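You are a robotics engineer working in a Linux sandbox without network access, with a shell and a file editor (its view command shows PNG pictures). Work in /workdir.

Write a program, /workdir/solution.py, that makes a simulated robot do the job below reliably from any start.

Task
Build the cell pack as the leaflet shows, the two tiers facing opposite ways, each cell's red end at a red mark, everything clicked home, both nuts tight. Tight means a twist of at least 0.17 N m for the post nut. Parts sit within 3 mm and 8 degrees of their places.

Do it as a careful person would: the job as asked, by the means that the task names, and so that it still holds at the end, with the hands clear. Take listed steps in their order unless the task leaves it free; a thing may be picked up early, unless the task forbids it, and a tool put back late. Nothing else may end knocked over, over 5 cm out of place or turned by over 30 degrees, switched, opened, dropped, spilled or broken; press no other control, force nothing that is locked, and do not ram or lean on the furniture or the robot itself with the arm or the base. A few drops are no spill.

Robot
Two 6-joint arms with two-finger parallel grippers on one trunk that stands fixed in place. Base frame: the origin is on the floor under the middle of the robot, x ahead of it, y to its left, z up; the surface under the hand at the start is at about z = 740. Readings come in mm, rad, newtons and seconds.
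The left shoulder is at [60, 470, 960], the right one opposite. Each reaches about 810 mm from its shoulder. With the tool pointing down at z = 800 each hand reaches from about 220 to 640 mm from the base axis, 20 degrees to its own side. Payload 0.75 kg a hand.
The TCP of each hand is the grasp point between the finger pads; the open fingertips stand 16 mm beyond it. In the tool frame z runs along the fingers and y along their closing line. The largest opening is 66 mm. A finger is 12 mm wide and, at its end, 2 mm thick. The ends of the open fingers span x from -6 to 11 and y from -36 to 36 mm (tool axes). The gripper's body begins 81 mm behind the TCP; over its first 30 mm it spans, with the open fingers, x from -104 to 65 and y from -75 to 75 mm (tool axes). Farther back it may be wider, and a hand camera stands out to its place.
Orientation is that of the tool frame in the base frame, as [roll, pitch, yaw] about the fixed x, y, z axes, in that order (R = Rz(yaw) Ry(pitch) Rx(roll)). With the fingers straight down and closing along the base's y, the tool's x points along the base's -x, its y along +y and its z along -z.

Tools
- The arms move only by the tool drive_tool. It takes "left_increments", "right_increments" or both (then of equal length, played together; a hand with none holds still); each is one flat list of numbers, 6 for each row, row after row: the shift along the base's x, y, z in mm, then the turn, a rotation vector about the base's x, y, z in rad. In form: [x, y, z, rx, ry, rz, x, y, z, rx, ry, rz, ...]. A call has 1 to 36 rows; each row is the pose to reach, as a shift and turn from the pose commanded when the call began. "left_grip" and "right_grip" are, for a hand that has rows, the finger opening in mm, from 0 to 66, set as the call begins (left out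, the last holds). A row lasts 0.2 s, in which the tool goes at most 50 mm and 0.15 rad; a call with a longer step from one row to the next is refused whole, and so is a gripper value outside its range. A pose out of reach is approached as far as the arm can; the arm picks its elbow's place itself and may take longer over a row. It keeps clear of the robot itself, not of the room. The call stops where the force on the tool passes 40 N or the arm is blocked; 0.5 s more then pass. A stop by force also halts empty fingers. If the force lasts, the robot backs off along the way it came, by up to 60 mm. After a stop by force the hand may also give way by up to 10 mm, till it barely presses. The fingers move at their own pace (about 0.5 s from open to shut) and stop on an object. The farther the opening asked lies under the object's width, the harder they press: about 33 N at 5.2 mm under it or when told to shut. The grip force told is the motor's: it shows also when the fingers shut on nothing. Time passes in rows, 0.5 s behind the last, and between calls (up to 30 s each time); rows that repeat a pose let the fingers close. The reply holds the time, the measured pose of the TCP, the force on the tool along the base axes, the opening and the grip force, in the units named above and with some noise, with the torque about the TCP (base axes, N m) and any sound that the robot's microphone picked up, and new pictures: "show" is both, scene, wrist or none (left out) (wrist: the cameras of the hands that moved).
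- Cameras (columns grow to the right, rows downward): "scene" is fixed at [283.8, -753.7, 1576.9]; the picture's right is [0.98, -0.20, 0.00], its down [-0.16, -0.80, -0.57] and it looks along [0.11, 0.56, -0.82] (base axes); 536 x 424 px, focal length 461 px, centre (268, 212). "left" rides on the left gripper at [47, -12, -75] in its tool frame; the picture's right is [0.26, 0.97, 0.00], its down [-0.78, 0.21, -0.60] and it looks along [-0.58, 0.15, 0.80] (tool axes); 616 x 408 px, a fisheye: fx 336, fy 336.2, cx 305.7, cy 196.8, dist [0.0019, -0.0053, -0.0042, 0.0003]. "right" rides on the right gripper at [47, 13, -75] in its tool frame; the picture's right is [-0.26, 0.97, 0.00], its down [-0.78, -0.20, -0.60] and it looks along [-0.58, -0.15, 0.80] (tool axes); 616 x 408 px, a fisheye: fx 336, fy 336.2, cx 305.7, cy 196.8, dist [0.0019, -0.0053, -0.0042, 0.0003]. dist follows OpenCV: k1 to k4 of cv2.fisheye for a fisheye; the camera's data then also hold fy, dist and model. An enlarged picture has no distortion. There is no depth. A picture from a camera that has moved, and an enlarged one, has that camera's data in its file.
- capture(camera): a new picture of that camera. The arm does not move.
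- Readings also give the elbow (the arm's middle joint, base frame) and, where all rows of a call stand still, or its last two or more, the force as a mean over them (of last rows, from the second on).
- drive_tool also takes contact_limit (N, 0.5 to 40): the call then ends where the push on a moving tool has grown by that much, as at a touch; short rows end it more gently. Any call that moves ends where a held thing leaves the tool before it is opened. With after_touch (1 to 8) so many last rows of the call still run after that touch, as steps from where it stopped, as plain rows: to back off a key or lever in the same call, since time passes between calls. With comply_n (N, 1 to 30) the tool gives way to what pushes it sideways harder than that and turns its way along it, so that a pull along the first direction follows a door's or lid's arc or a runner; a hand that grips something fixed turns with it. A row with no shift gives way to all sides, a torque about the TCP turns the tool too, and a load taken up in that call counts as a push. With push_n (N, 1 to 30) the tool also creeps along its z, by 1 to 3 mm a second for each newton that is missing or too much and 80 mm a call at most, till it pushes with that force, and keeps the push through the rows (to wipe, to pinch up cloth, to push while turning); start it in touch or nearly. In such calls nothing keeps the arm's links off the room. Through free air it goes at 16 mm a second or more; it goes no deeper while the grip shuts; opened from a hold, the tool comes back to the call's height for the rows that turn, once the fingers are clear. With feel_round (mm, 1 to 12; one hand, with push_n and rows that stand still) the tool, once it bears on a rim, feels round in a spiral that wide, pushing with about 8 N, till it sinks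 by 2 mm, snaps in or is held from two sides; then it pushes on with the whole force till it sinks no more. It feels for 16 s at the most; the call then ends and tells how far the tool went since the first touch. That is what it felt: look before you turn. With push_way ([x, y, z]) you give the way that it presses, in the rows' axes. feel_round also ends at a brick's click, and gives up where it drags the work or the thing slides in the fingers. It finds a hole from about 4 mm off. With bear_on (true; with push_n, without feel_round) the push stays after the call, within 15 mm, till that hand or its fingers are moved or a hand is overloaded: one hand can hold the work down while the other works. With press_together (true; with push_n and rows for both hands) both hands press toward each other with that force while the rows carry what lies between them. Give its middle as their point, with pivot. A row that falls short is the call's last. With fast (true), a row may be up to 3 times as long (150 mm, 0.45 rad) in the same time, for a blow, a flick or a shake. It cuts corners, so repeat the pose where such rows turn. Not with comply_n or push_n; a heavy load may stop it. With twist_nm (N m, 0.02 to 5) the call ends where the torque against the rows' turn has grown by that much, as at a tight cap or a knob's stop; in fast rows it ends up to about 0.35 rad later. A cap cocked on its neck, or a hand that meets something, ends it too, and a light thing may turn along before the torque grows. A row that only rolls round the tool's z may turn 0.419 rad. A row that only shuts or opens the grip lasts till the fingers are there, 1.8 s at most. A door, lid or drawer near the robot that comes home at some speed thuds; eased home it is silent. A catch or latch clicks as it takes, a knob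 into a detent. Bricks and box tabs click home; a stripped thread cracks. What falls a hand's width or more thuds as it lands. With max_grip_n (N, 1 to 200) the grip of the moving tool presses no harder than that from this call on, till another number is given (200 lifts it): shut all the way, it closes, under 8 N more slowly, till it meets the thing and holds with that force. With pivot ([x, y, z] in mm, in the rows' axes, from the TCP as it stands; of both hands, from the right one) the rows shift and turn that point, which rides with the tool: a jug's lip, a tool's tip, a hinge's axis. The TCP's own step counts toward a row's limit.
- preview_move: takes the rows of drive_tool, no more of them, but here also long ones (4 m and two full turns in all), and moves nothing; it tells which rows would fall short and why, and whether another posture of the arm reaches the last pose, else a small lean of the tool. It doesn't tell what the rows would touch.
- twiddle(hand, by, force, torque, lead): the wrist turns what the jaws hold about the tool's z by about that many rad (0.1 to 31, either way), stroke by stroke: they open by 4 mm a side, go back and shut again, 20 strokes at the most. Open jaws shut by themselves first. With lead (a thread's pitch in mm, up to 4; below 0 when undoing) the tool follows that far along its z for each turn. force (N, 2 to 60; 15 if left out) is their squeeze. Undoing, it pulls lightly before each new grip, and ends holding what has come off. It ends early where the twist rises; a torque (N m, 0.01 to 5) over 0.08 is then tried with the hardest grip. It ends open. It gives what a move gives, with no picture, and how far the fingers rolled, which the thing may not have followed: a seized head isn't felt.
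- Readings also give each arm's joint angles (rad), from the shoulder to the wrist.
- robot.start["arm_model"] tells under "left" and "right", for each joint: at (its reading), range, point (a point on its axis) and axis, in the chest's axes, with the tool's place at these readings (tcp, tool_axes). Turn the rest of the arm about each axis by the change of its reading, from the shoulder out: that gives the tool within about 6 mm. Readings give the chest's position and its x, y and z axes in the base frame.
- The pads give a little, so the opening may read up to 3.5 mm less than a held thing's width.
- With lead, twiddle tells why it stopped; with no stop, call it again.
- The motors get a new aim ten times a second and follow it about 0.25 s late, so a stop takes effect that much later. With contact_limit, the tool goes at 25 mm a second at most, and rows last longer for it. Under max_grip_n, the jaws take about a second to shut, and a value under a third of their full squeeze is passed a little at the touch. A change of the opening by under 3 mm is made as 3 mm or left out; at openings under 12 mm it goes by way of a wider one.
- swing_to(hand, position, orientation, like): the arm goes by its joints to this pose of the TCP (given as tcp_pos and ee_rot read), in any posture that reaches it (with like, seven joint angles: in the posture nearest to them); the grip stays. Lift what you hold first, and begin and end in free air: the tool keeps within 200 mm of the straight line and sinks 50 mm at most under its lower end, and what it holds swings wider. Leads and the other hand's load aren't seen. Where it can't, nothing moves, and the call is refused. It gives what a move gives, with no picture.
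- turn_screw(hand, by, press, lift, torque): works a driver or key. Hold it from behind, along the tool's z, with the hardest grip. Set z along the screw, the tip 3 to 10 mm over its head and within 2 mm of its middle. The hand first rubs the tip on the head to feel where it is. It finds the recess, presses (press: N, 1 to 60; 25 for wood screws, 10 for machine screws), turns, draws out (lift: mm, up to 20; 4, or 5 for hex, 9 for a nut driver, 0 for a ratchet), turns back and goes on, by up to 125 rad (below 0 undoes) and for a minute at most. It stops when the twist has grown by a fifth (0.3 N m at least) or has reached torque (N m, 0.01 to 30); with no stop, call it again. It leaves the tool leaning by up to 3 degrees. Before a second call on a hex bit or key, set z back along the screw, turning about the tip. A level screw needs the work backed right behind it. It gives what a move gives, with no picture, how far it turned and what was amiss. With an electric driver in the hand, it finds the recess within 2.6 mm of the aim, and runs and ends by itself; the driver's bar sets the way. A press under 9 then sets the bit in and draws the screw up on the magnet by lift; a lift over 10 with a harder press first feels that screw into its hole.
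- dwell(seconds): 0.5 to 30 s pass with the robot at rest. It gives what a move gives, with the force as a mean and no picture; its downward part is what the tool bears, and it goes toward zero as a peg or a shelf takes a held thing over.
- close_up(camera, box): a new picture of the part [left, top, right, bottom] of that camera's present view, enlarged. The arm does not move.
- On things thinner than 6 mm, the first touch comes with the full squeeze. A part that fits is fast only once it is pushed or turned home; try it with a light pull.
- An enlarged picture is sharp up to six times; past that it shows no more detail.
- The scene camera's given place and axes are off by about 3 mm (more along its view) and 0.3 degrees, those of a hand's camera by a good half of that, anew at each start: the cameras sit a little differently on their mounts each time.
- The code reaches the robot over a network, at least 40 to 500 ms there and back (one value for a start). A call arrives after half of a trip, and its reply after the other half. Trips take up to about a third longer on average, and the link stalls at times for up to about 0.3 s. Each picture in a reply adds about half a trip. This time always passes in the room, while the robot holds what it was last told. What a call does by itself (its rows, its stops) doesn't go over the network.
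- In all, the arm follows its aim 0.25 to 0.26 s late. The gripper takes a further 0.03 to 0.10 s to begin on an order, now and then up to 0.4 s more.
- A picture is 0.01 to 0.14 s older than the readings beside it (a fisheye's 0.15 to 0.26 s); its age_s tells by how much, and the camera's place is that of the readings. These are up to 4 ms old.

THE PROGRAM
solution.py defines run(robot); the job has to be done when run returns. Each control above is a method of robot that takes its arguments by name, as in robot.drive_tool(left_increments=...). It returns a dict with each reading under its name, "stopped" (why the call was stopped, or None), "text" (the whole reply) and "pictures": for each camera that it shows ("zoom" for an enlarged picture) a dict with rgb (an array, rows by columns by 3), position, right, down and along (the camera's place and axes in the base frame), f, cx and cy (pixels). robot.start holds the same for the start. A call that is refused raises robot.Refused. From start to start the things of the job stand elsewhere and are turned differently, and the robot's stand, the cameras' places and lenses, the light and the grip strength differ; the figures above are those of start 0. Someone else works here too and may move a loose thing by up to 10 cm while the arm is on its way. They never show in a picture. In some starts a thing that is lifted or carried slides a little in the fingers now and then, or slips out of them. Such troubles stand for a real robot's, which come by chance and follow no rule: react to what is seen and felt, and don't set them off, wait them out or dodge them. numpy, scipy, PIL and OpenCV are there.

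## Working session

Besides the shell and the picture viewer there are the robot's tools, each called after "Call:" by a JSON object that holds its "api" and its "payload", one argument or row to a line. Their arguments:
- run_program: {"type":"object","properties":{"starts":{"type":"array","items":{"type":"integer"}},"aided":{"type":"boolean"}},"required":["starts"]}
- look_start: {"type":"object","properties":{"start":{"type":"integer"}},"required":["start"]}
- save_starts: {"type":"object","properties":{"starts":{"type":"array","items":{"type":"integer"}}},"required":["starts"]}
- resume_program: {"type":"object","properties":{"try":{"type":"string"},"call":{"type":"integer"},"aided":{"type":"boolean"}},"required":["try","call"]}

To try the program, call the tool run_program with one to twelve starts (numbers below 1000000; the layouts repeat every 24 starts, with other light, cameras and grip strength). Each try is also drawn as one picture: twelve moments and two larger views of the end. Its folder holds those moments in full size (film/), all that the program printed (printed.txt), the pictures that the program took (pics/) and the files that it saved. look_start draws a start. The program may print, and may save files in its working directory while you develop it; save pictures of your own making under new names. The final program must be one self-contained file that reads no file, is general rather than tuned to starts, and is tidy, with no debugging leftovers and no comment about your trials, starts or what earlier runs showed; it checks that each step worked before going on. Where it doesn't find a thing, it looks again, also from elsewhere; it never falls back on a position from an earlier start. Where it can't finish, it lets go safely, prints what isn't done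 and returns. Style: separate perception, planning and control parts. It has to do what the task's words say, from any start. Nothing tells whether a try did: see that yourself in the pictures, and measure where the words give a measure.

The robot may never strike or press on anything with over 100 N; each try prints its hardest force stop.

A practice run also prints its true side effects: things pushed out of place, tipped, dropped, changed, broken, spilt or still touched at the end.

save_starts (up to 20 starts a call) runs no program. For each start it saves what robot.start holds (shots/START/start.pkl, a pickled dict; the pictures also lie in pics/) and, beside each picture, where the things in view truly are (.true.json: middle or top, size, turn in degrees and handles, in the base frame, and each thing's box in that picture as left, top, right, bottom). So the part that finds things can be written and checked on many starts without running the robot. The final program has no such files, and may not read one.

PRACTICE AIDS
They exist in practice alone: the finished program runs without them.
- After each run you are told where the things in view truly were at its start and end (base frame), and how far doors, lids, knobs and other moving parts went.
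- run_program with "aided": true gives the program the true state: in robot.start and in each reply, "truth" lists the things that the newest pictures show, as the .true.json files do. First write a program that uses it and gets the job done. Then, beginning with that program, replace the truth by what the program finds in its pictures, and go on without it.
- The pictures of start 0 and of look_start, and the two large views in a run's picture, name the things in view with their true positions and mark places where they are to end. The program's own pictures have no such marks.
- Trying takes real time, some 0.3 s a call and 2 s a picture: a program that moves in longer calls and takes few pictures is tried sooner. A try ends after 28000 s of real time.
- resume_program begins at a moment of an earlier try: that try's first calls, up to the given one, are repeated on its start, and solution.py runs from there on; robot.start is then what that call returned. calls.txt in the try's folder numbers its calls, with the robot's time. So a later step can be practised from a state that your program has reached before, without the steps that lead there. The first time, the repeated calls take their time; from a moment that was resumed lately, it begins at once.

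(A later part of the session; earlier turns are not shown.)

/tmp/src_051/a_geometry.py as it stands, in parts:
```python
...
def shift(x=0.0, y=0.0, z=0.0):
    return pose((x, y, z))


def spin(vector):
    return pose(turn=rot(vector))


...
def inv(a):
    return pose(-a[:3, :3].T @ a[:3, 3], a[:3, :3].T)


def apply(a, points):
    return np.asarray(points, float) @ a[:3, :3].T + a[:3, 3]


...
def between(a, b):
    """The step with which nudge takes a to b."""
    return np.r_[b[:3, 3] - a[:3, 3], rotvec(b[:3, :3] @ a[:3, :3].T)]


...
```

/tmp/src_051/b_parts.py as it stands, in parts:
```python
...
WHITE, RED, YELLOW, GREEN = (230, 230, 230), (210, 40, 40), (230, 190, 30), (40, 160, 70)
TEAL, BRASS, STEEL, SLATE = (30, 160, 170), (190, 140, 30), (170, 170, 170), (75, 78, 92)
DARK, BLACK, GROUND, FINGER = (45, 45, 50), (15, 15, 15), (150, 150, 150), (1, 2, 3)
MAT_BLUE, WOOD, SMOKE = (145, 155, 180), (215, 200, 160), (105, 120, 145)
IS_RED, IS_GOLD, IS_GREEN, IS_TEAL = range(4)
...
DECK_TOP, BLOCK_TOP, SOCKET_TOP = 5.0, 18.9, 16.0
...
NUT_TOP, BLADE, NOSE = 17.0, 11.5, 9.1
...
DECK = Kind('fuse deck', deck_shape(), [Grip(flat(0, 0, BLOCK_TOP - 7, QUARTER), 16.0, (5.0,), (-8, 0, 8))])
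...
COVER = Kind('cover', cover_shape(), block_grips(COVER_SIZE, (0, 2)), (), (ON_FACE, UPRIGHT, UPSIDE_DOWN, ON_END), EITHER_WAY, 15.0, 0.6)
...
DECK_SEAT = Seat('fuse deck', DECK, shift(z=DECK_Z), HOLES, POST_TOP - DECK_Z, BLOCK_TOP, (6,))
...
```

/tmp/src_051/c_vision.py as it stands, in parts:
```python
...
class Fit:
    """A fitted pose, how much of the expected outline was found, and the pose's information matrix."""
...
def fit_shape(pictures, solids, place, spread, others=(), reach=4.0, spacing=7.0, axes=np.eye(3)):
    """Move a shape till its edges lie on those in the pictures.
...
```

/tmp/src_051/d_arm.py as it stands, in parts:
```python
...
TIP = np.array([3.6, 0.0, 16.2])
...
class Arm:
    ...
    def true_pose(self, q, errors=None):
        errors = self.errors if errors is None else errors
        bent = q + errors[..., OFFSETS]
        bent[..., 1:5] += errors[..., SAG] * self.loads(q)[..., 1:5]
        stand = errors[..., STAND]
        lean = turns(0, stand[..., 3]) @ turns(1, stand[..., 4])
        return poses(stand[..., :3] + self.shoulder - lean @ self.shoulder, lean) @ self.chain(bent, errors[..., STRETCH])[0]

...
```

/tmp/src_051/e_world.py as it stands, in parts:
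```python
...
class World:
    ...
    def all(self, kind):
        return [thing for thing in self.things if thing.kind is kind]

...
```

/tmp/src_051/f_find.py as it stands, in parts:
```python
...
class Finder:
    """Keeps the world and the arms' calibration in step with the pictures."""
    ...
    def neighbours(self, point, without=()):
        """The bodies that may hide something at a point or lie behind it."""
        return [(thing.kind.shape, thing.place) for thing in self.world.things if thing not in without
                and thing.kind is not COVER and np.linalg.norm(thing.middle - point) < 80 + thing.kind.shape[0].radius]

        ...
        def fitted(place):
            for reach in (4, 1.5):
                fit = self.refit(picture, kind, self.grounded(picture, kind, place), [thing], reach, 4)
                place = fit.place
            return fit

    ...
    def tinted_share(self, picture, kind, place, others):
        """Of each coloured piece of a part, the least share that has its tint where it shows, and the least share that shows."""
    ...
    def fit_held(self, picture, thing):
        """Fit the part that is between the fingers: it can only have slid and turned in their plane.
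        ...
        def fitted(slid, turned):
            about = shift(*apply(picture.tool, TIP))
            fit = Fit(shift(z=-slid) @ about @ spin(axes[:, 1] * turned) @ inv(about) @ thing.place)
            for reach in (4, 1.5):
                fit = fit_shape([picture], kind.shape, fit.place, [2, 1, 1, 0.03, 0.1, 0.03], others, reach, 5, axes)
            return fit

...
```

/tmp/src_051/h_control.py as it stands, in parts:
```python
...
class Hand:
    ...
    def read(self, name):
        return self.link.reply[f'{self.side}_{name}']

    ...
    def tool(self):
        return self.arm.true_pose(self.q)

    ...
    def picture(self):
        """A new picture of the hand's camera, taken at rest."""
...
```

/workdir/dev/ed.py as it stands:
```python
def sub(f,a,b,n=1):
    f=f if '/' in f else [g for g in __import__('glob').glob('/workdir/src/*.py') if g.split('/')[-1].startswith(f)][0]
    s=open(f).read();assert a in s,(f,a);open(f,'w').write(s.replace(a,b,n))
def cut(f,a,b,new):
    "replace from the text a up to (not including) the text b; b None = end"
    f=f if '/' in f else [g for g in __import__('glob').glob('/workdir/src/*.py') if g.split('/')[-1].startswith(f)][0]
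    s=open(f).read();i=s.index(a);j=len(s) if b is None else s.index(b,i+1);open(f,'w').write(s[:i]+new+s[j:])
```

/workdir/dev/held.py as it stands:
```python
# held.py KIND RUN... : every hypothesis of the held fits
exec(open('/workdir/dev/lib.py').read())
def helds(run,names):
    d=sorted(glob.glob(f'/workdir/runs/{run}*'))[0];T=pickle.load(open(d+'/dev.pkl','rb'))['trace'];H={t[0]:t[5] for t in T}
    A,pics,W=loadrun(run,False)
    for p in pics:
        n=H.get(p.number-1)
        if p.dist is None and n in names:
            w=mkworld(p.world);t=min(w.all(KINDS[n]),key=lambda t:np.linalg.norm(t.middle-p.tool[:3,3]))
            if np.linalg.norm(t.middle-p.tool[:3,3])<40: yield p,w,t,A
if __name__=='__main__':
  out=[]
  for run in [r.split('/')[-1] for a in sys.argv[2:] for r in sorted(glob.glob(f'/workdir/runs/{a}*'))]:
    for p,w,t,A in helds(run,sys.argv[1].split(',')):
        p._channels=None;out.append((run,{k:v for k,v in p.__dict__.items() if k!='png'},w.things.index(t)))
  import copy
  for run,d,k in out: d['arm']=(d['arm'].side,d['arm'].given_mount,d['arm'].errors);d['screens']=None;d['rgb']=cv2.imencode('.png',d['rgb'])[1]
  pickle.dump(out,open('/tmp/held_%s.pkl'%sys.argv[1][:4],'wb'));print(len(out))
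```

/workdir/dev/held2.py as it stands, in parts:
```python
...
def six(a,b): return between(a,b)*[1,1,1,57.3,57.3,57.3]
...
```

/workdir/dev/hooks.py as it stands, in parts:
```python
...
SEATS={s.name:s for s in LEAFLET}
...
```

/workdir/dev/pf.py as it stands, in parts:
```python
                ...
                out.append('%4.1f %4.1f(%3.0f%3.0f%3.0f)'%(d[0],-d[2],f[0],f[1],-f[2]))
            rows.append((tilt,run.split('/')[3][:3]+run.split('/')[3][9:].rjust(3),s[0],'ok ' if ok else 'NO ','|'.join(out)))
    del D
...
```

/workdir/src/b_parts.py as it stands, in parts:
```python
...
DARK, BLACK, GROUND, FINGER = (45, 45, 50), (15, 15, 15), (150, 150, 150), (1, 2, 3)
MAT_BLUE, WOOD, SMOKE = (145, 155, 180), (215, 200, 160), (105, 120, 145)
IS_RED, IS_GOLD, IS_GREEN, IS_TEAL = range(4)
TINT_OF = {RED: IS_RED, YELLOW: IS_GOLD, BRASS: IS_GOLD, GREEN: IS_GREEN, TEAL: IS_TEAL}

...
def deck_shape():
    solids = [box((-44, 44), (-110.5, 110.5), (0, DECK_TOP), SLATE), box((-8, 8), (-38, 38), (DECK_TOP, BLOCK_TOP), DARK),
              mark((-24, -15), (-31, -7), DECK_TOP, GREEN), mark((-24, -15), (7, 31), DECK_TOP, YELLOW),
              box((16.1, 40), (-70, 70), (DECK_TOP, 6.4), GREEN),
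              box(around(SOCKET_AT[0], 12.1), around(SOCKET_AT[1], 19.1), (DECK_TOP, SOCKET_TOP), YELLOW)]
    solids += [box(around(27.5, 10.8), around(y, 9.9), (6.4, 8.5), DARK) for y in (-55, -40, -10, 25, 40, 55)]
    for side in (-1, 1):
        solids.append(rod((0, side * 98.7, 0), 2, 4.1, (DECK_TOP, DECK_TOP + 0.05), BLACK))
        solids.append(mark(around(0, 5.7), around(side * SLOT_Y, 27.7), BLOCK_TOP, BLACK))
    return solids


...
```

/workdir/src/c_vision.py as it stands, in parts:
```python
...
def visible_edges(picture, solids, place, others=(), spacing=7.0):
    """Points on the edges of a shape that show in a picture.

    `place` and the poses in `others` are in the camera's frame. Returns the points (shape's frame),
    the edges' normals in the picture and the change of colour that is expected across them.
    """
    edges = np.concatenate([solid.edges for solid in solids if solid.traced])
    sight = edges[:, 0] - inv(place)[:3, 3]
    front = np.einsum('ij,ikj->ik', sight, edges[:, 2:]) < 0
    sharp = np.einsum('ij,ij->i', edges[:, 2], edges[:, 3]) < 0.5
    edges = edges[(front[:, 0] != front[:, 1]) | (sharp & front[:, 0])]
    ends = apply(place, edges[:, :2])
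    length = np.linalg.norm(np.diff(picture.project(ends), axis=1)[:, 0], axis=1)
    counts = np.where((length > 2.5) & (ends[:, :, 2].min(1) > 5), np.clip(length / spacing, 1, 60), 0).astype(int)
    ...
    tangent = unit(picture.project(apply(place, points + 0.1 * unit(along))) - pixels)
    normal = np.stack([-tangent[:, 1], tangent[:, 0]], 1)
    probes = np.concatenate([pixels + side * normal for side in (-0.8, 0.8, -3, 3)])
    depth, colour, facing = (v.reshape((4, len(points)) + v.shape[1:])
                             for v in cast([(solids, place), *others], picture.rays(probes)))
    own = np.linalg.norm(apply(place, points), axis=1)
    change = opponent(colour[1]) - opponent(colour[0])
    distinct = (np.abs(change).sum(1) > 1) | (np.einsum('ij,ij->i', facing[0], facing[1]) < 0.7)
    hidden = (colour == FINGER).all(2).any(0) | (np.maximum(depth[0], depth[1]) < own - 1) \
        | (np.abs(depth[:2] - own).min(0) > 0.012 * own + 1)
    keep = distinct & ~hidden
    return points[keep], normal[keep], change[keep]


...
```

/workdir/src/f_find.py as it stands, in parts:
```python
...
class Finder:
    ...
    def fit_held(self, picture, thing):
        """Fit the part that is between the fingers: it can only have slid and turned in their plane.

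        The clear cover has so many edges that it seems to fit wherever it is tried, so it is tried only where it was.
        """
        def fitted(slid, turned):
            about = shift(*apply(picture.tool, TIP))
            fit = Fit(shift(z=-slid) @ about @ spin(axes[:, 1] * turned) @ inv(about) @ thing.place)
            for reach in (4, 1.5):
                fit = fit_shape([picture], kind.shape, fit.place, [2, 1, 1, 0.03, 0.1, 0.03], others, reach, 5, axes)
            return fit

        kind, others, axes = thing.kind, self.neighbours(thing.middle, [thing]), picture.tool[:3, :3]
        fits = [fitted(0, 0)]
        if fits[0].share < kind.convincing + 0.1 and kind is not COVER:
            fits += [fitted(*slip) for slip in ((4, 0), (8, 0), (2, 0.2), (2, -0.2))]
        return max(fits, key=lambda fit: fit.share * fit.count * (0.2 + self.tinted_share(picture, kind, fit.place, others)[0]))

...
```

View /workdir/v/a.png

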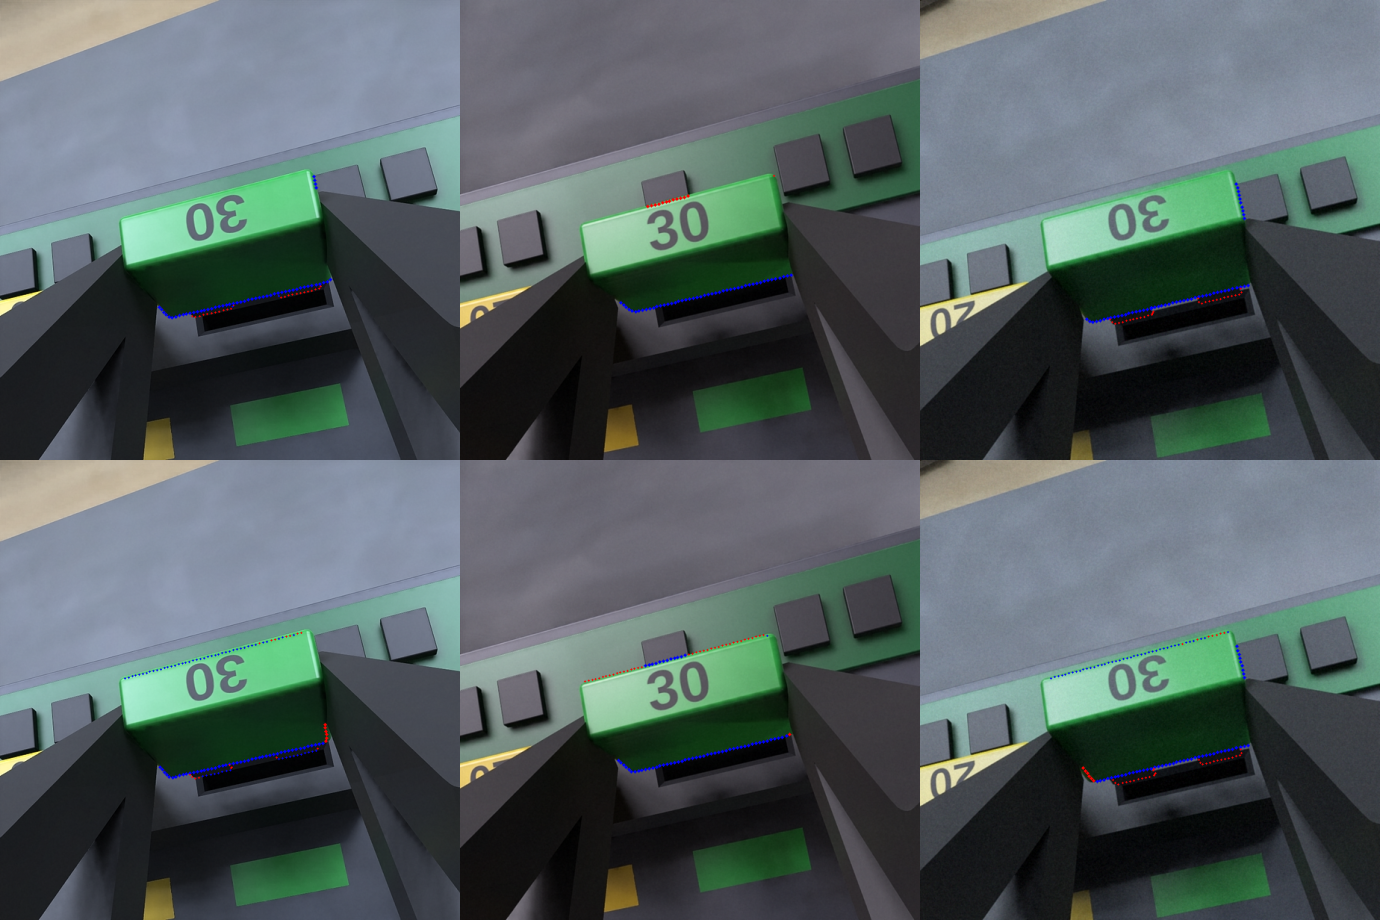

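```bash
cd /workdir; python3 - <<'E'
exec(open('/workdir/dev/ed.py').read())
sub('b',"MAT_BLUE, WOOD, SMOKE = (145, 155, 180), (215, 200, 160), (105, 120, 145)","MAT_BLUE, WOOD, SMOKE, BOARD = (145, 155, 180), (215, 200, 160), (105, 120, 145), (40, 140, 75)")
sub('b',"GREEN: IS_GREEN, TEAL","GREEN: IS_GREEN, BOARD: IS_GREEN, TEAL")
sub('b',"(DECK_TOP, 6.4), GREEN)","(DECK_TOP, 6.4), BOARD)")
sub('c',"""    hidden = (colour == FINGER)""","""    change[:, 0] *= np.where((colour[:2] == STEEL).all(2).any(0), 0.2, 1)
    hidden = (colour == FINGER)""")
sub('c',"""    the edges' normals in the picture and the change of colour that is expected across them.
""","""    the edges' normals in the picture and the change of colour that is expected across them. Steel may look light or dark.
""")
sub('f',"""        def fitted(slid, turned):
            about = shift(*apply(picture.tool, TIP))
            fit = Fit(shift(z=-slid) @ about @ spin(axes[:, 1] * turned) @ inv(about) @ thing.place)
            for reach in (4, 1.5):""","""        def fitted(slid, turned, reaches=(4, 1.5)):
            about = shift(*apply(picture.tool, TIP))
            fit = Fit(shift(z=-slid) @ about @ spin(axes[:, 1] * turned) @ inv(about) @ thing.place)
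            for reach in reaches:""")
sub('f',"""        fits = [fitted(0, 0)]
        if fits[0].share < kind.convincing + 0.1 and kind is not COVER:""","""        fits = [fitted(0, 0), fitted(0, 0, [1.5])]
        if max(fit.share for fit in fits) < kind.convincing + 0.1 and kind is not COVER:""")
E
cat > /tmp/t2.py <<'E'
exec(open("/workdir/dev/held5.py").read().rsplit("\nif __name__",1)[0])
def chain(fitter):
    R={}
    for key,seq in S:
        if len(seq)<3: continue
        L=inv(seq[0][0].tool)@seq[0][2].place;row=[]
        for p,w,t in seq[:4]:
            keep=t.place;t.place=p.tool@L;f=fitter(Finder(w,[p.arm]),p,t);d=inv(t.place)@f.place;t.place=keep
            s=np.sign((inv(L)[:3,2])[0]);tip=apply(d,(0,0,-BLADE))-(0,0,-BLADE);L=inv(p.tool)@f.place
            row.append('%.2f %4.1f %4.1f %4.1f'%(f.share,s*tip[0],tip[2],s*six(np.eye(4),d)[4]))
        R[key]=' | '.join(row)
    return R
R1=chain(lambda F,p,t:F.fit_held(p,t))
for k in R1:
    if k[1][0]=='g': print(k[0][:3],k[0][9:].rjust(3),k[1][0],R1[k])
E
python3 /tmp/t2.py
```

```text
050  72 g 0.94  0.2  0.1 -1.2 | 0.78  0.1 -2.7  2.7 | 0.79 -3.2 -0.2  6.1
050  73 g 0.91 -0.6  0.2  0.1 | 0.90  0.1 -0.3  0.1 | 0.83 -0.4 -0.2  1.2
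050  74 g 0.85 -0.1 -0.3  0.5 | 0.99 -0.0  0.0 -0.0 | 0.91  7.1 -4.0 -22.0
050  77 g 0.98 -0.2 -0.1  0.2 | 1.00  0.1 -0.1 -0.2 | 1.00 -1.9 -0.3  3.8
050  78 g 0.69  0.5 -6.8  4.4 | 0.72  0.5 -2.9  2.1 | 0.46  0.0 -0.1 -0.5
050  81 g 0.99 -0.2  0.1  0.2 | 0.83  0.3 -0.1 -1.1 | 1.00  7.1 -4.4 -21.4
050  83 g 0.96  1.0  0.5 -2.5 | 0.87 -0.5 -0.2  2.1 | 0.80 10.0  2.6 -19.0 | 0.96 -0.1 -0.1 -0.9
050  84 g 0.81 -0.7 -0.2  0.9 | 0.93  0.2  0.0 -0.7 | 0.96 -0.6 -0.1  0.5
050  87 g 0.98 -0.1  0.2 -0.3 | 0.98 -0.1  0.1 -0.1 | 0.92 -0.9 -0.1  2.2
050  89 g 0.94  0.6  0.1 -1.9 | 0.95 -0.0 -0.0  0.0 | 0.81 -1.6 -0.3  4.5
050  90 g 0.88 -0.6  0.0  0.6 | 0.85  0.0 -0.0 -0.0 | 0.87 -0.3  0.1  0.5
051 100 g 0.95 -0.3  0.0  0.2 | 0.98  0.0 -0.0 -0.1 | 0.98 -0.1 -0.1  0.3
051 103 g 0.77  0.8 -2.4  1.8 | 0.77  0.4 -2.2  1.3 | 0.73 -0.3  0.6  0.1
051 107 g 0.93  3.8  1.7 -6.7 | 0.91 -0.5  0.0  1.9 | 0.95 -2.2 -0.2  5.3 | 0.94  2.7  3.2 -4.1
051 109 g 0.95  0.1 -0.2 -1.2 | 0.80 -0.4  0.7  0.7 | 0.79  0.8 -5.8  3.5 | 0.82  2.9  1.3 -7.3
051 111 g 0.97  3.4  0.2 -2.4 | 0.98  0.0 -0.0  0.1 | 0.95 -0.1 -0.1  0.3
051 116 g 0.97  0.3 -0.1  0.8 | 0.97  0.1 -0.0 -0.3 | 0.97 -0.5 -0.0 -0.0
051 117 g 0.87  0.2  0.2  0.1 | 0.87 -0.1  0.0  0.1 | 0.99  0.1 -0.0 -0.7
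051 118 g 0.92 -0.4 -0.5  0.0 | 0.86  0.5 -0.9 -0.5 | 0.82  0.3 -0.0  0.2 | 0.81  1.6  1.5 -3.0
051 119 g 0.93 -0.4 -0.4  1.8 | 0.96  0.1  0.0  0.5 | 0.94  0.4  0.1  0.3
051  96 g 0.88  4.4 -0.0 -5.1 | 0.96  0.1 -0.1  0.0 | 0.47  1.1  0.9  0.9 | 0.86  6.8  2.8 -8.3
051  99 g 0.84  0.5 -0.3 -2.6 | 0.84  0.0 -0.0 -0.0 | 0.96 -1.1 -0.2  2.1
```

```bash
cd /workdir; python3 - <<'E'
s=open('dev/pf.py').read()
s=s.replace("'ok ' if ok else 'NO ','|'.join(out)))","'ok ' if ok else 'NO ','cam up ' if t0[2,0]>0 else 'cam low','in part',np.round(apply(inv(D['world'][1][1]@SEATS[name].home),apply(arm.true_pose(tr[-1][3]),TIP)),0),len(out)-1))")
open('/tmp/pf2.py','w').write(s)
E
(python3 /tmp/pf2.py "green fuse" 047 050 051; python3 /tmp/pf2.py "yellow fuse" 047 050 051) | awk '{k=($0~/cam up/)?"up":"low"; t=($1>=56)?"steep":"45"; o=($0~/NO/)?"NO":"ok"; n[k" "t" "o]++; s[k" "t" "o]=s[k" "t" "o]" "$NF; if(o=="NO")print} END{for(i in n)print i,n[i],s[i]}'
```

```text
17 050 83 l NO  cam up  in part [-7.  1. 11.] 4
46 047 64 l NO  cam up  in part [-4.  0. 15.] 4
46 051107 l NO  cam up  in part [-7. -0. 12.] 4
47 051109 r NO  cam up  in part [-5. -0. 19.] 4
49 047 61 l NO  cam up  in part [-3.  1. 15.] 4
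49 050 77 l NO  cam up  in part [-6.  1. 16.] 4
49 051 96 r NO  cam low in part [-13.  -2.  -0.] 2
51 050 78 r NO  cam up  in part [-4.  0. 16.] 4
54 051118 r NO  cam up  in part [-4.  1. 14.] 4
45 047 56 l NO  cam up  in part [-3.  1.  9.] 4
45 051111 r NO  cam up  in part [-3. -1. 11.] 4
low 45 ok 8  4 3 2 3 3 4 3 3
up 45 NO 10  4 4 4 4 4 4 4 4 4 4
low 45 NO 1  2
up steep ok 14  4 3 3 3 3 3 3 3 2 2 3 3 2 3
up 45 ok 34  3 4 4 3 4 3 3 4 4 3 4 3 3 4 4 3 3 4 3 3 4 4 3 3 3 3 3 3 3 4 3 3 3 3
low steep ok 2  3 3
```

```bash
cd /workdir; python3 dev/held.py plug 050 051 >/dev/null; cat > dev/held6.py <<'E'
exec(open("/workdir/dev/held5.py").read().rsplit("\nif __name__",1)[0])
def hyps(F,p,t,H):
    kind,others,axes=t.kind,F.neighbours(t.middle,[t]),p.tool[:3,:3];about=shift(*apply(p.tool,TIP));out=[]
    for slid,turned,reaches in H:
        fit=Fit(shift(z=-slid)@about@spin(axes[:,1]*turned)@inv(about)@t.place)
        for r in reaches: fit=fit_shape([p],kind.shape,fit.place,[2,1,1,.03,.1,.03],others,r,5,axes)
        fit.tint=F.tinted_share(p,kind,fit.place,others)[0];d=between(t.place,fit.place);fit.far=np.linalg.norm(d[:3])+20*np.linalg.norm(d[3:]);out.append(fit)
    return out
W=(4,1.5)
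def make(pen,pw,gate=.8):
    def f(F,p,t):
        fits=hyps(F,p,t,[(0,0,W),(0,0,[1.5])])
        if max(x.share for x in fits)<gate: fits+=hyps(F,p,t,[(4,0,W),(8,0,W),(2,.2,W),(2,-.2,W)])
        return max(fits,key=lambda x:x.share**pw*x.count*(.2+x.tint)/(1+pen*x.far))
    return f
def chain(fitter,only=''):
    R={};T={}
    for key,seq in S:
        if len(seq)<3 or not key[1].startswith(only): continue
        L=inv(seq[0][0].tool)@seq[0][2].place;row=[];T[key]=[]
        for p,w,t in seq[:4]:
            keep=t.place;t.place=p.tool@L;f=fitter(Finder(w,[p.arm]),p,t);d=inv(t.place)@f.place;t.place=keep
            s=np.sign((inv(L)[:3,2])[0]);tip=apply(d,(0,0,-BLADE))-(0,0,-BLADE);L=inv(p.tool)@f.place
            T[key].append((f.share,s*tip[0],tip[2],s*six(np.eye(4),d)[4]));row.append('%.2f %4.1f %4.1f %4.1f'%T[key][-1])
        R[key]=' | '.join(row)
    for k in R:
        a=np.abs(T[k])
        if a[:2,1:3].max()>1.3 or a[2:,1].max()>3 or a[2:,2].max()>1.6: print('  ',k[0][:3],k[0][9:].rjust(3),k[1][0],R[k])
E
cat > /tmp/t4.py <<'E'
exec(open("/workdir/dev/held6.py").read())
for board in (BOARD,GREEN):
    DECK_SEAT.shape[4].colour=DECK.shape[4].colour=board
    for a in ((.05,2),):
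        print(board,a);chain(make(*a),'g')
E
time python3 /tmp/t4.py
```

```text
(40, 140, 75) (0.05, 2)
   050  72 g 0.94  0.2  0.1 -1.2 | 0.78  0.1 -2.7  2.7 | 0.79 -3.2 -0.2  6.1
   050  78 g 0.76 -0.5 -0.2  0.5 | 0.77 -0.1 -0.1  0.2 | 0.81 -2.8 -1.6  6.5
   050  81 g 0.99 -0.1  0.1  0.2 | 0.83  0.3 -0.1 -1.1 | 1.00  7.1 -4.4 -21.4
   050  83 g 0.96  1.0  0.5 -2.5 | 0.87 -0.5 -0.2  2.1 | 0.55  0.7 -2.7  1.9 | 0.92  7.0  3.2 -16.5
   051 103 g 0.78  0.4  0.4  0.3 | 0.82  0.8 -5.2  3.0 | 0.63 -0.2 -0.1  0.5
   051 107 g 0.93  3.8  1.7 -6.7 | 0.91 -0.5  0.0  1.9 | 0.95 -2.2 -0.2  5.3 | 0.94  2.7  3.2 -4.1
   051 111 g 0.97  3.4  0.2 -2.4 | 0.98  0.0 -0.0  0.1 | 0.95 -0.1 -0.1  0.3
   051  96 g 0.88  4.4 -0.0 -5.1 | 0.96  0.1 -0.1  0.0 | 0.47  1.1  0.9  0.8 | 0.87  6.8  2.8 -8.2
(40, 160, 70) (0.05, 2)
   050  81 g 0.99 -0.1  0.1  0.2 | 0.86  0.9 -2.8  1.1 | 0.91  0.3  0.3 -0.5
   050  83 g 0.99  0.6  0.5 -0.5 | 1.00  0.0 -0.1  0.0 | 0.90 10.0  2.6 -19.0 | 0.94 -4.7 -1.7 13.0
   051 107 g 0.91  2.5  1.7 -1.2 | 0.98  0.8  0.0 -3.6 | 0.97 -2.2 -0.2  5.3 | 0.99  2.6  3.2 -3.7
   051 111 g 0.97  3.4  0.2 -2.4 | 0.98  0.0 -0.0  0.1 | 0.99 -0.1 -0.1  0.3
   051 118 g 0.93 -0.4 -0.5  0.0 | 0.75  1.0 -2.7  1.0 | 0.95  0.2  0.2  0.0 | 0.98  1.7  1.4 -3.0
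   051  96 g 0.88  4.4 -0.0 -5.1 | 0.96  0.1 -0.1  0.0 | 0.47  1.1  0.9  0.9 | 0.87  6.8  2.8 -8.2
real	0m35.040s
user	0m34.863s
sys	0m0.372s
```

```bash
cd /workdir; wc -l src/*.py; diff -r /tmp/src_051 src
```

```text
   152 src/a_geometry.py
   216 src/b_parts.py
   306 src/c_vision.py
   197 src/d_arm.py
   141 src/e_world.py
   348 src/f_find.py
   313 src/g_plan.py
   251 src/h_control.py
   571 src/i_skills.py
   189 src/j_job.py
  2684 total
diff -r /tmp/src_051/b_parts.py src/b_parts.py
11c11
< MAT_BLUE, WOOD, SMOKE = (145, 155, 180), (215, 200, 160), (105, 120, 145)
---
> MAT_BLUE, WOOD, SMOKE, BOARD = (145, 155, 180), (215, 200, 160), (105, 120, 145), (40, 140, 75)
13c13
< TINT_OF = {RED: IS_RED, YELLOW: IS_GOLD, BRASS: IS_GOLD, GREEN: IS_GREEN, TEAL: IS_TEAL}
---
> TINT_OF = {RED: IS_RED, YELLOW: IS_GOLD, BRASS: IS_GOLD, GREEN: IS_GREEN, BOARD: IS_GREEN, TEAL: IS_TEAL}
51c51
<               box((16.1, 40), (-70, 70), (DECK_TOP, 6.4), GREEN),
---
>               box((16.1, 40), (-70, 70), (DECK_TOP, 6.4), BOARD),
diff -r /tmp/src_051/c_vision.py src/c_vision.py
129c129
<     the edges' normals in the picture and the change of colour that is expected across them.
---
>     the edges' normals in the picture and the change of colour that is expected across them. Steel may look light or dark.
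153a154
>     change[:, 0] *= np.where((colour[:2] == STEEL).all(2).any(0), 0.2, 1)
diff -r /tmp/src_051/f_find.py src/f_find.py
253c253
<         def fitted(slid, turned):
---
>         def fitted(slid, turned, reaches=(4, 1.5)):
256c256
<             for reach in (4, 1.5):
---
>             for reach in reaches:
261,262c261,262
<         fits = [fitted(0, 0)]
<         if fits[0].share < kind.convincing + 0.1 and kind is not COVER:
---
>         fits = [fitted(0, 0), fitted(0, 0, [1.5])]
>         if max(fit.share for fit in fits) < kind.convincing + 0.1 and kind is not COVER:
```

```bash
cd /workdir; cat src/h_control.py
```

```text
# =====================================================================================
# Control
# =====================================================================================

MOST_ROWS = 34
# How far a joint's aim leads it (rad): for each unit of its load, while it slides, and at most while it sticks.
DROOP = np.array([0, -7, -3.8, -19, -22, 0]) / 1000
SLIDING = np.array([2.4, 7, 6, 2.5, 3.4, 3]) / 1000
STICKING = np.array([3.5, 7, 7, 5.5, 5.5, 7]) / 1000
LOADED_FRICTION = np.array([0, 4, 0, 0, 0, 0]) / 1000
STIFFNESS = np.array([240, 240, 230, 40, 40, 40])
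# The share of each joint's friction that a push has to overcome, and the force from which a push is given in one go.
PRESSING, FIRM = np.array([0, 0.85, 1, 0, 0, 0]), 35
SHOULDER, ROLL = np.eye(6)[[1, 5]]
AIM_LOW = JOINT_LOW - [0, 0, 0.04, 0, 0.1, 0]


class Failed(Exception):
    """A step did not work."""


class Link:
    """Passes calls to the robot, keeps the newest of each reading and counts the clicks that are heard."""

    def __init__(self, robot):
        self.robot, self.reply, self.clicks = robot, dict(robot.start), 0

    def call(self, tool, **arguments):
        try:
            reply = getattr(self.robot, tool)(**arguments)
        except self.robot.Refused as refusal:
            raise Failed(f'{tool} was refused: {refusal}') from refusal
        self.clicks += any(line.startswith('heard') and ('snap' in line or 'click' in line) for line in reply['text'].splitlines())
        self.reply.update({'stopped': None}, **reply)
        return self.reply


class Hand:
    """Moves one arm along paths of joint angles, making up for the joints' friction, and takes its pictures.

    `held` is the thing between its fingers, `load` that thing's pose in the tool's frame, and `plan` the transfer it was taken for.
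    `lost` lists the things that have slipped from it.
    """

    def __init__(self, link, side):
        self.link, self.side = link, side
        self.lens = Picture(link.reply['pictures'][side])
        self.arm, self.mounts = Arm(side, inv(self.reading) @ self.lens.camera), 1
        self.signs = np.where([1, 0, 0, 1, 0, 1], -self.arm.sign, 1)
        self.aim, self.opening = self.balance(self.q), self.gap
        self.held, self.load, self.plan, self.hold_gap, self.lost = None, None, None, 0.0, []

    def read(self, name):
        return self.link.reply[f'{self.side}_{name}']

    @property
    def reading(self):
        return pose(self.read('tcp_pos'), Rotation.from_euler('xyz', self.read('ee_rot')).as_matrix())

    @property
    def q(self):
        """The joint angles: their own coarse readings, refined by the reading of the tool's pose."""
        coarse = np.delete(self.read('joint angles'), 2) * self.signs
        tool, origins, axes = self.arm.chain(coarse)
        trust = 1 / np.array([0.1] * 3 + [0.001] * 3) ** 2
        rates = np.hstack([np.cross(axes, tool[:3, 3] - origins), axes])
        return coarse + np.linalg.solve(rates * trust @ rates.T + np.eye(6) / 0.0006 ** 2, rates * trust @ between(tool, self.reading))

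    @property
    def tool(self):
        return self.arm.true_pose(self.q)

    @property
    def gap(self):
        return self.read('finger_gap')

    def command(self, aims, grip=None, **options):
        """Send the motors through joint aims, one for each row or as many more as the rows' limits need."""
        rows, last = [], self.aim
        for aim in np.clip(aims, AIM_LOW, JOINT_HIGH):
            count = 1
            while row_efforts(self.arm, np.linspace(last, aim, count + 1)).max() > 1:
                count += 1
            rows += list(np.linspace(last, aim, count + 1)[1:])
            last = aim
        if grip is not None:
            options[f'{self.side}_grip'] = self.opening = float(grip)
        while rows:
            start = self.arm.read_pose(self.aim)
            steps = [between(start, p) for p in self.arm.read_pose(np.array(rows[:MOST_ROWS]))]
            count = next((k for k, step in enumerate(steps) if np.linalg.norm(step[3:]) > 2.9), len(steps))
            reply = self.link.call('drive_tool', **{f'{self.side}_increments': np.ravel(steps[:count]).tolist()}, **options)
            self.aim, rows = (self.q, []) if reply['stopped'] else (rows[count - 1], rows[count:])
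            self.check_hold()

    def check_hold(self):
        if self.held:
            self.held.place = self.tool @ self.load
            if abs(self.gap - self.hold_gap) > 3 or 'left the tool' in (self.link.reply['stopped'] or ''):
                self.lost.append(self.let_go())
                raise Failed(f'the {self.lost[-1].kind.name} slipped out of the fingers')

    def let_go(self):
        thing, self.held = self.held, None
        thing.held = False
        return thing

    def balance(self, q):
        """The aim at which the motors just bear the arm's weight."""
        return q + DROOP * self.arm.loads(q)

    def friction(self, q, unloaded):
        return unloaded + LOADED_FRICTION * self.arm.loads(q)

    def anchor(self):
        """Set the motors' aim anew by a swing on the spot: a stop or a row that fell short leaves it unknown."""
        self.aim = np.clip(self.balance(self.q), AIM_LOW, JOINT_HIGH)
        tool = self.arm.read_pose(self.aim)
        self.link.call('swing_to', hand=self.side, position=tool[:3, 3].tolist(), like=np.insert(self.aim * self.signs, 2, 0).tolist(),
                       orientation=Rotation.from_matrix(tool[:3, :3]).as_euler('xyz').tolist())
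        self.check_hold()

    def follow(self, path, rest=0, **options):
        """Go through joint angles, one for each row."""
        at, way, aims = self.q, np.zeros(6), []
        for q in path:
            moves = np.abs(q - at) > 0.001
            way, at = np.where(moves, np.sign(q - at), way), np.where(moves, q, at)
            aims.append(self.balance(q) + way * self.friction(q, SLIDING))
        self.command(aims + aims[-1:] * rest, **options)

    def creep(self, goal, points, share=0.65, rows=2):
        """Lean on the joints, too gently for them to jump, so that points on the tool drift towards a goal pose's."""
        q = self.q
        miss = (apply(goal, points) - apply(self.tool, points)) * [1, 1, 0.3]
        rates = self.arm.rates(q, points) * [1, 1, 0.3]
        wanted = np.einsum('pjk,pk->j', rates, miss) / np.maximum(np.sqrt((rates ** 2).sum((0, 2)) * len(points)), 60)
        self.command([self.balance(q) + share * self.friction(q, STICKING) * np.clip(wanted / 0.3, -1, 1)] * rows)

    def line(self, goal, speed=8.0, **options):
        """Move the tool straight to a pose, by about `speed` mm in a row."""
        start = self.tool
        step = between(start, goal)
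        count = int(max(np.linalg.norm(step[:3]), 100 * np.linalg.norm(step[3:])) / speed) + 2
        shares = np.sin(np.linspace(0, QUARTER, count + 1)[1:]) if count > 2 else (0.5, 1)
        self.follow(self.arm.joints(np.array([nudge(start, step * share) for share in shares])), **options)

    def miss(self, goal, points):
        """How far points on the tool are from where a goal pose has them: to the side, and in height."""
        off = apply(self.tool, points) - apply(goal, points)
        return np.linalg.norm(off[:, :2], axis=1).max(), off[:, 2].mean()

    def settle(self, goal, points, tolerance, tries=4):
        """Work points on the tool to within a tolerance of where a goal pose has them."""
        for _ in range(tries):
            aside, above = self.miss(goal, points)
            if max(aside, 0.7 * abs(above)) < tolerance or self.link.reply['stopped']:
                break
            if aside > 3 or abs(above) > 1.5:
                self.follow([self.arm.joints(goal)])
            else:
                self.creep(goal, points)

    def on_arc(self, goal, points):
        """The tool's pose at its present height from which the shoulder alone would lower it to a goal pose."""
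        q = self.arm.joints(goal)
        return self.arm.true_pose(q + SHOULDER * self.miss(goal, points)[1] / self.arm.rates(q, points)[:, 1, 2].mean())

    def align(self, goal, points, tolerance, tries=8):
        """Work points on the tool onto the shoulder's arc down to a goal pose. Returns how far they stay off."""
        for _ in range(tries):
            wanted = self.on_arc(goal, points)
            if self.miss(wanted, points)[0] < tolerance:
                break
            self.creep(wanted, points)
        return self.miss(self.on_arc(goal, points), points)[0]

    def sink(self, depth, points):
        """Lower points on the tool by the shoulder alone, which moves without jumps."""
        q, depth = self.q, max(depth, 0)
        turn = -depth / self.arm.rates(q, points)[:, 1, 2].mean()
        self.follow([q + SHOULDER * turn * share for share in np.linspace(0, 1, int(depth / 2.5) + 2)[1:]], rest=1)

    def press(self, goal, point, forces):
        """Push a point on the tool down to a goal pose, harder and harder till it clicks or gives way, and ease off again."""
        q, clicks = self.arm.joints(goal), self.link.clicks
        lead = -self.arm.rates(q, [point])[0, :, 2] / 1000 / STIFFNESS
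        idle = self.balance(q) + PRESSING * np.sign(lead) * self.friction(q, SLIDING)
        for force in forces:
            self.command(np.linspace(self.aim, idle + force * lead, 6 if force < FIRM else 2)[1:])
            if self.link.clicks > clicks or self.link.reply['stopped'] or self.miss(goal, [point])[1] < -6:
                break
        self.command(np.linspace(self.aim, self.balance(self.q), 4)[1:])

    def feel(self):
        """Bear down lightly and feel round in a spiral till the held part sinks in."""
        self.command([self.aim] * 2, push_n=6, feel_round=3, push_way=[0, 0, -1])
        self.anchor()

    def roll(self, angle, step, grip=None, **options):
        """Turn the last joint alone to an angle, by `step` in a row, after the fingers have gone to `grip`. Returns why it stopped."""
        turn, rows = angle - self.aim[5], []
        if grip is not None:
            options[f'{self.side}_grip'] = self.opening = float(grip)
            rows = [0, 0, 0]
        rows += list(np.linspace(0, turn, int(abs(turn) / step) + 2)[1:])
        steps = np.outer(rows, np.r_[0, 0, 0, self.arm.read_pose(self.aim)[:3, 2]])
        stopped = self.link.call('drive_tool', **{f'{self.side}_increments': steps.ravel().tolist()}, **options)['stopped']
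        self.aim = self.q if stopped else self.aim + ROLL * turn
        return stopped

    @property
    def twist(self):
        """The torque against a forward roll."""
        return -self.reading[:3, 2] @ self.read('wrist_torque')

    def bear_down(self, share):
        """Take a share of the shoulder's friction off the way down."""
        q = self.q
        self.command([self.balance(q) + SHOULDER * share * self.friction(q, SLIDING)])

    def grip(self, opening, **options):
        self.command([self.aim], grip=opening, **options)

    def unjam(self):
        """Narrow fingers that could not open as far as told: they are wedged, and would take along what is round them."""
        if self.gap < self.opening - 1.2:
            self.grip(min(self.opening - 3, self.gap))

    def picture(self):
        """A new picture of the hand's camera, taken at rest."""
        for _ in range(3):
            before = self.reading
            self.command([self.aim], show='wrist')
            if np.linalg.norm(between(before, self.reading)[:3]) < 0.8:
                break
        data = self.link.reply['pictures'][self.side]
        self.mounts += 1
        change = between(self.arm.given_mount, inv(self.reading) @ Picture(data).camera)
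        self.arm.given_mount = nudge(self.arm.given_mount, change / self.mounts)
        return HandPicture(data, self.arm, self.q, self.gap)

    def close_up(self, point, radius):
        """An enlarged picture of what lies within a radius of a point."""
        seen = apply(inv(self.tool @ self.arm.mount()), point)
        half = np.clip(self.lens.focal[0] * radius / np.linalg.norm(seen), 40, self.lens.height / 2)
        middle = np.clip(self.lens.project(seen), half, np.array([self.lens.width, self.lens.height]) - half)
        data = self.link.call('close_up', camera=self.side, box=[int(v) for v in np.r_[middle - half, middle + half]])['pictures']['zoom']
        return HandPicture(data, self.arm, self.q, self.gap)
```

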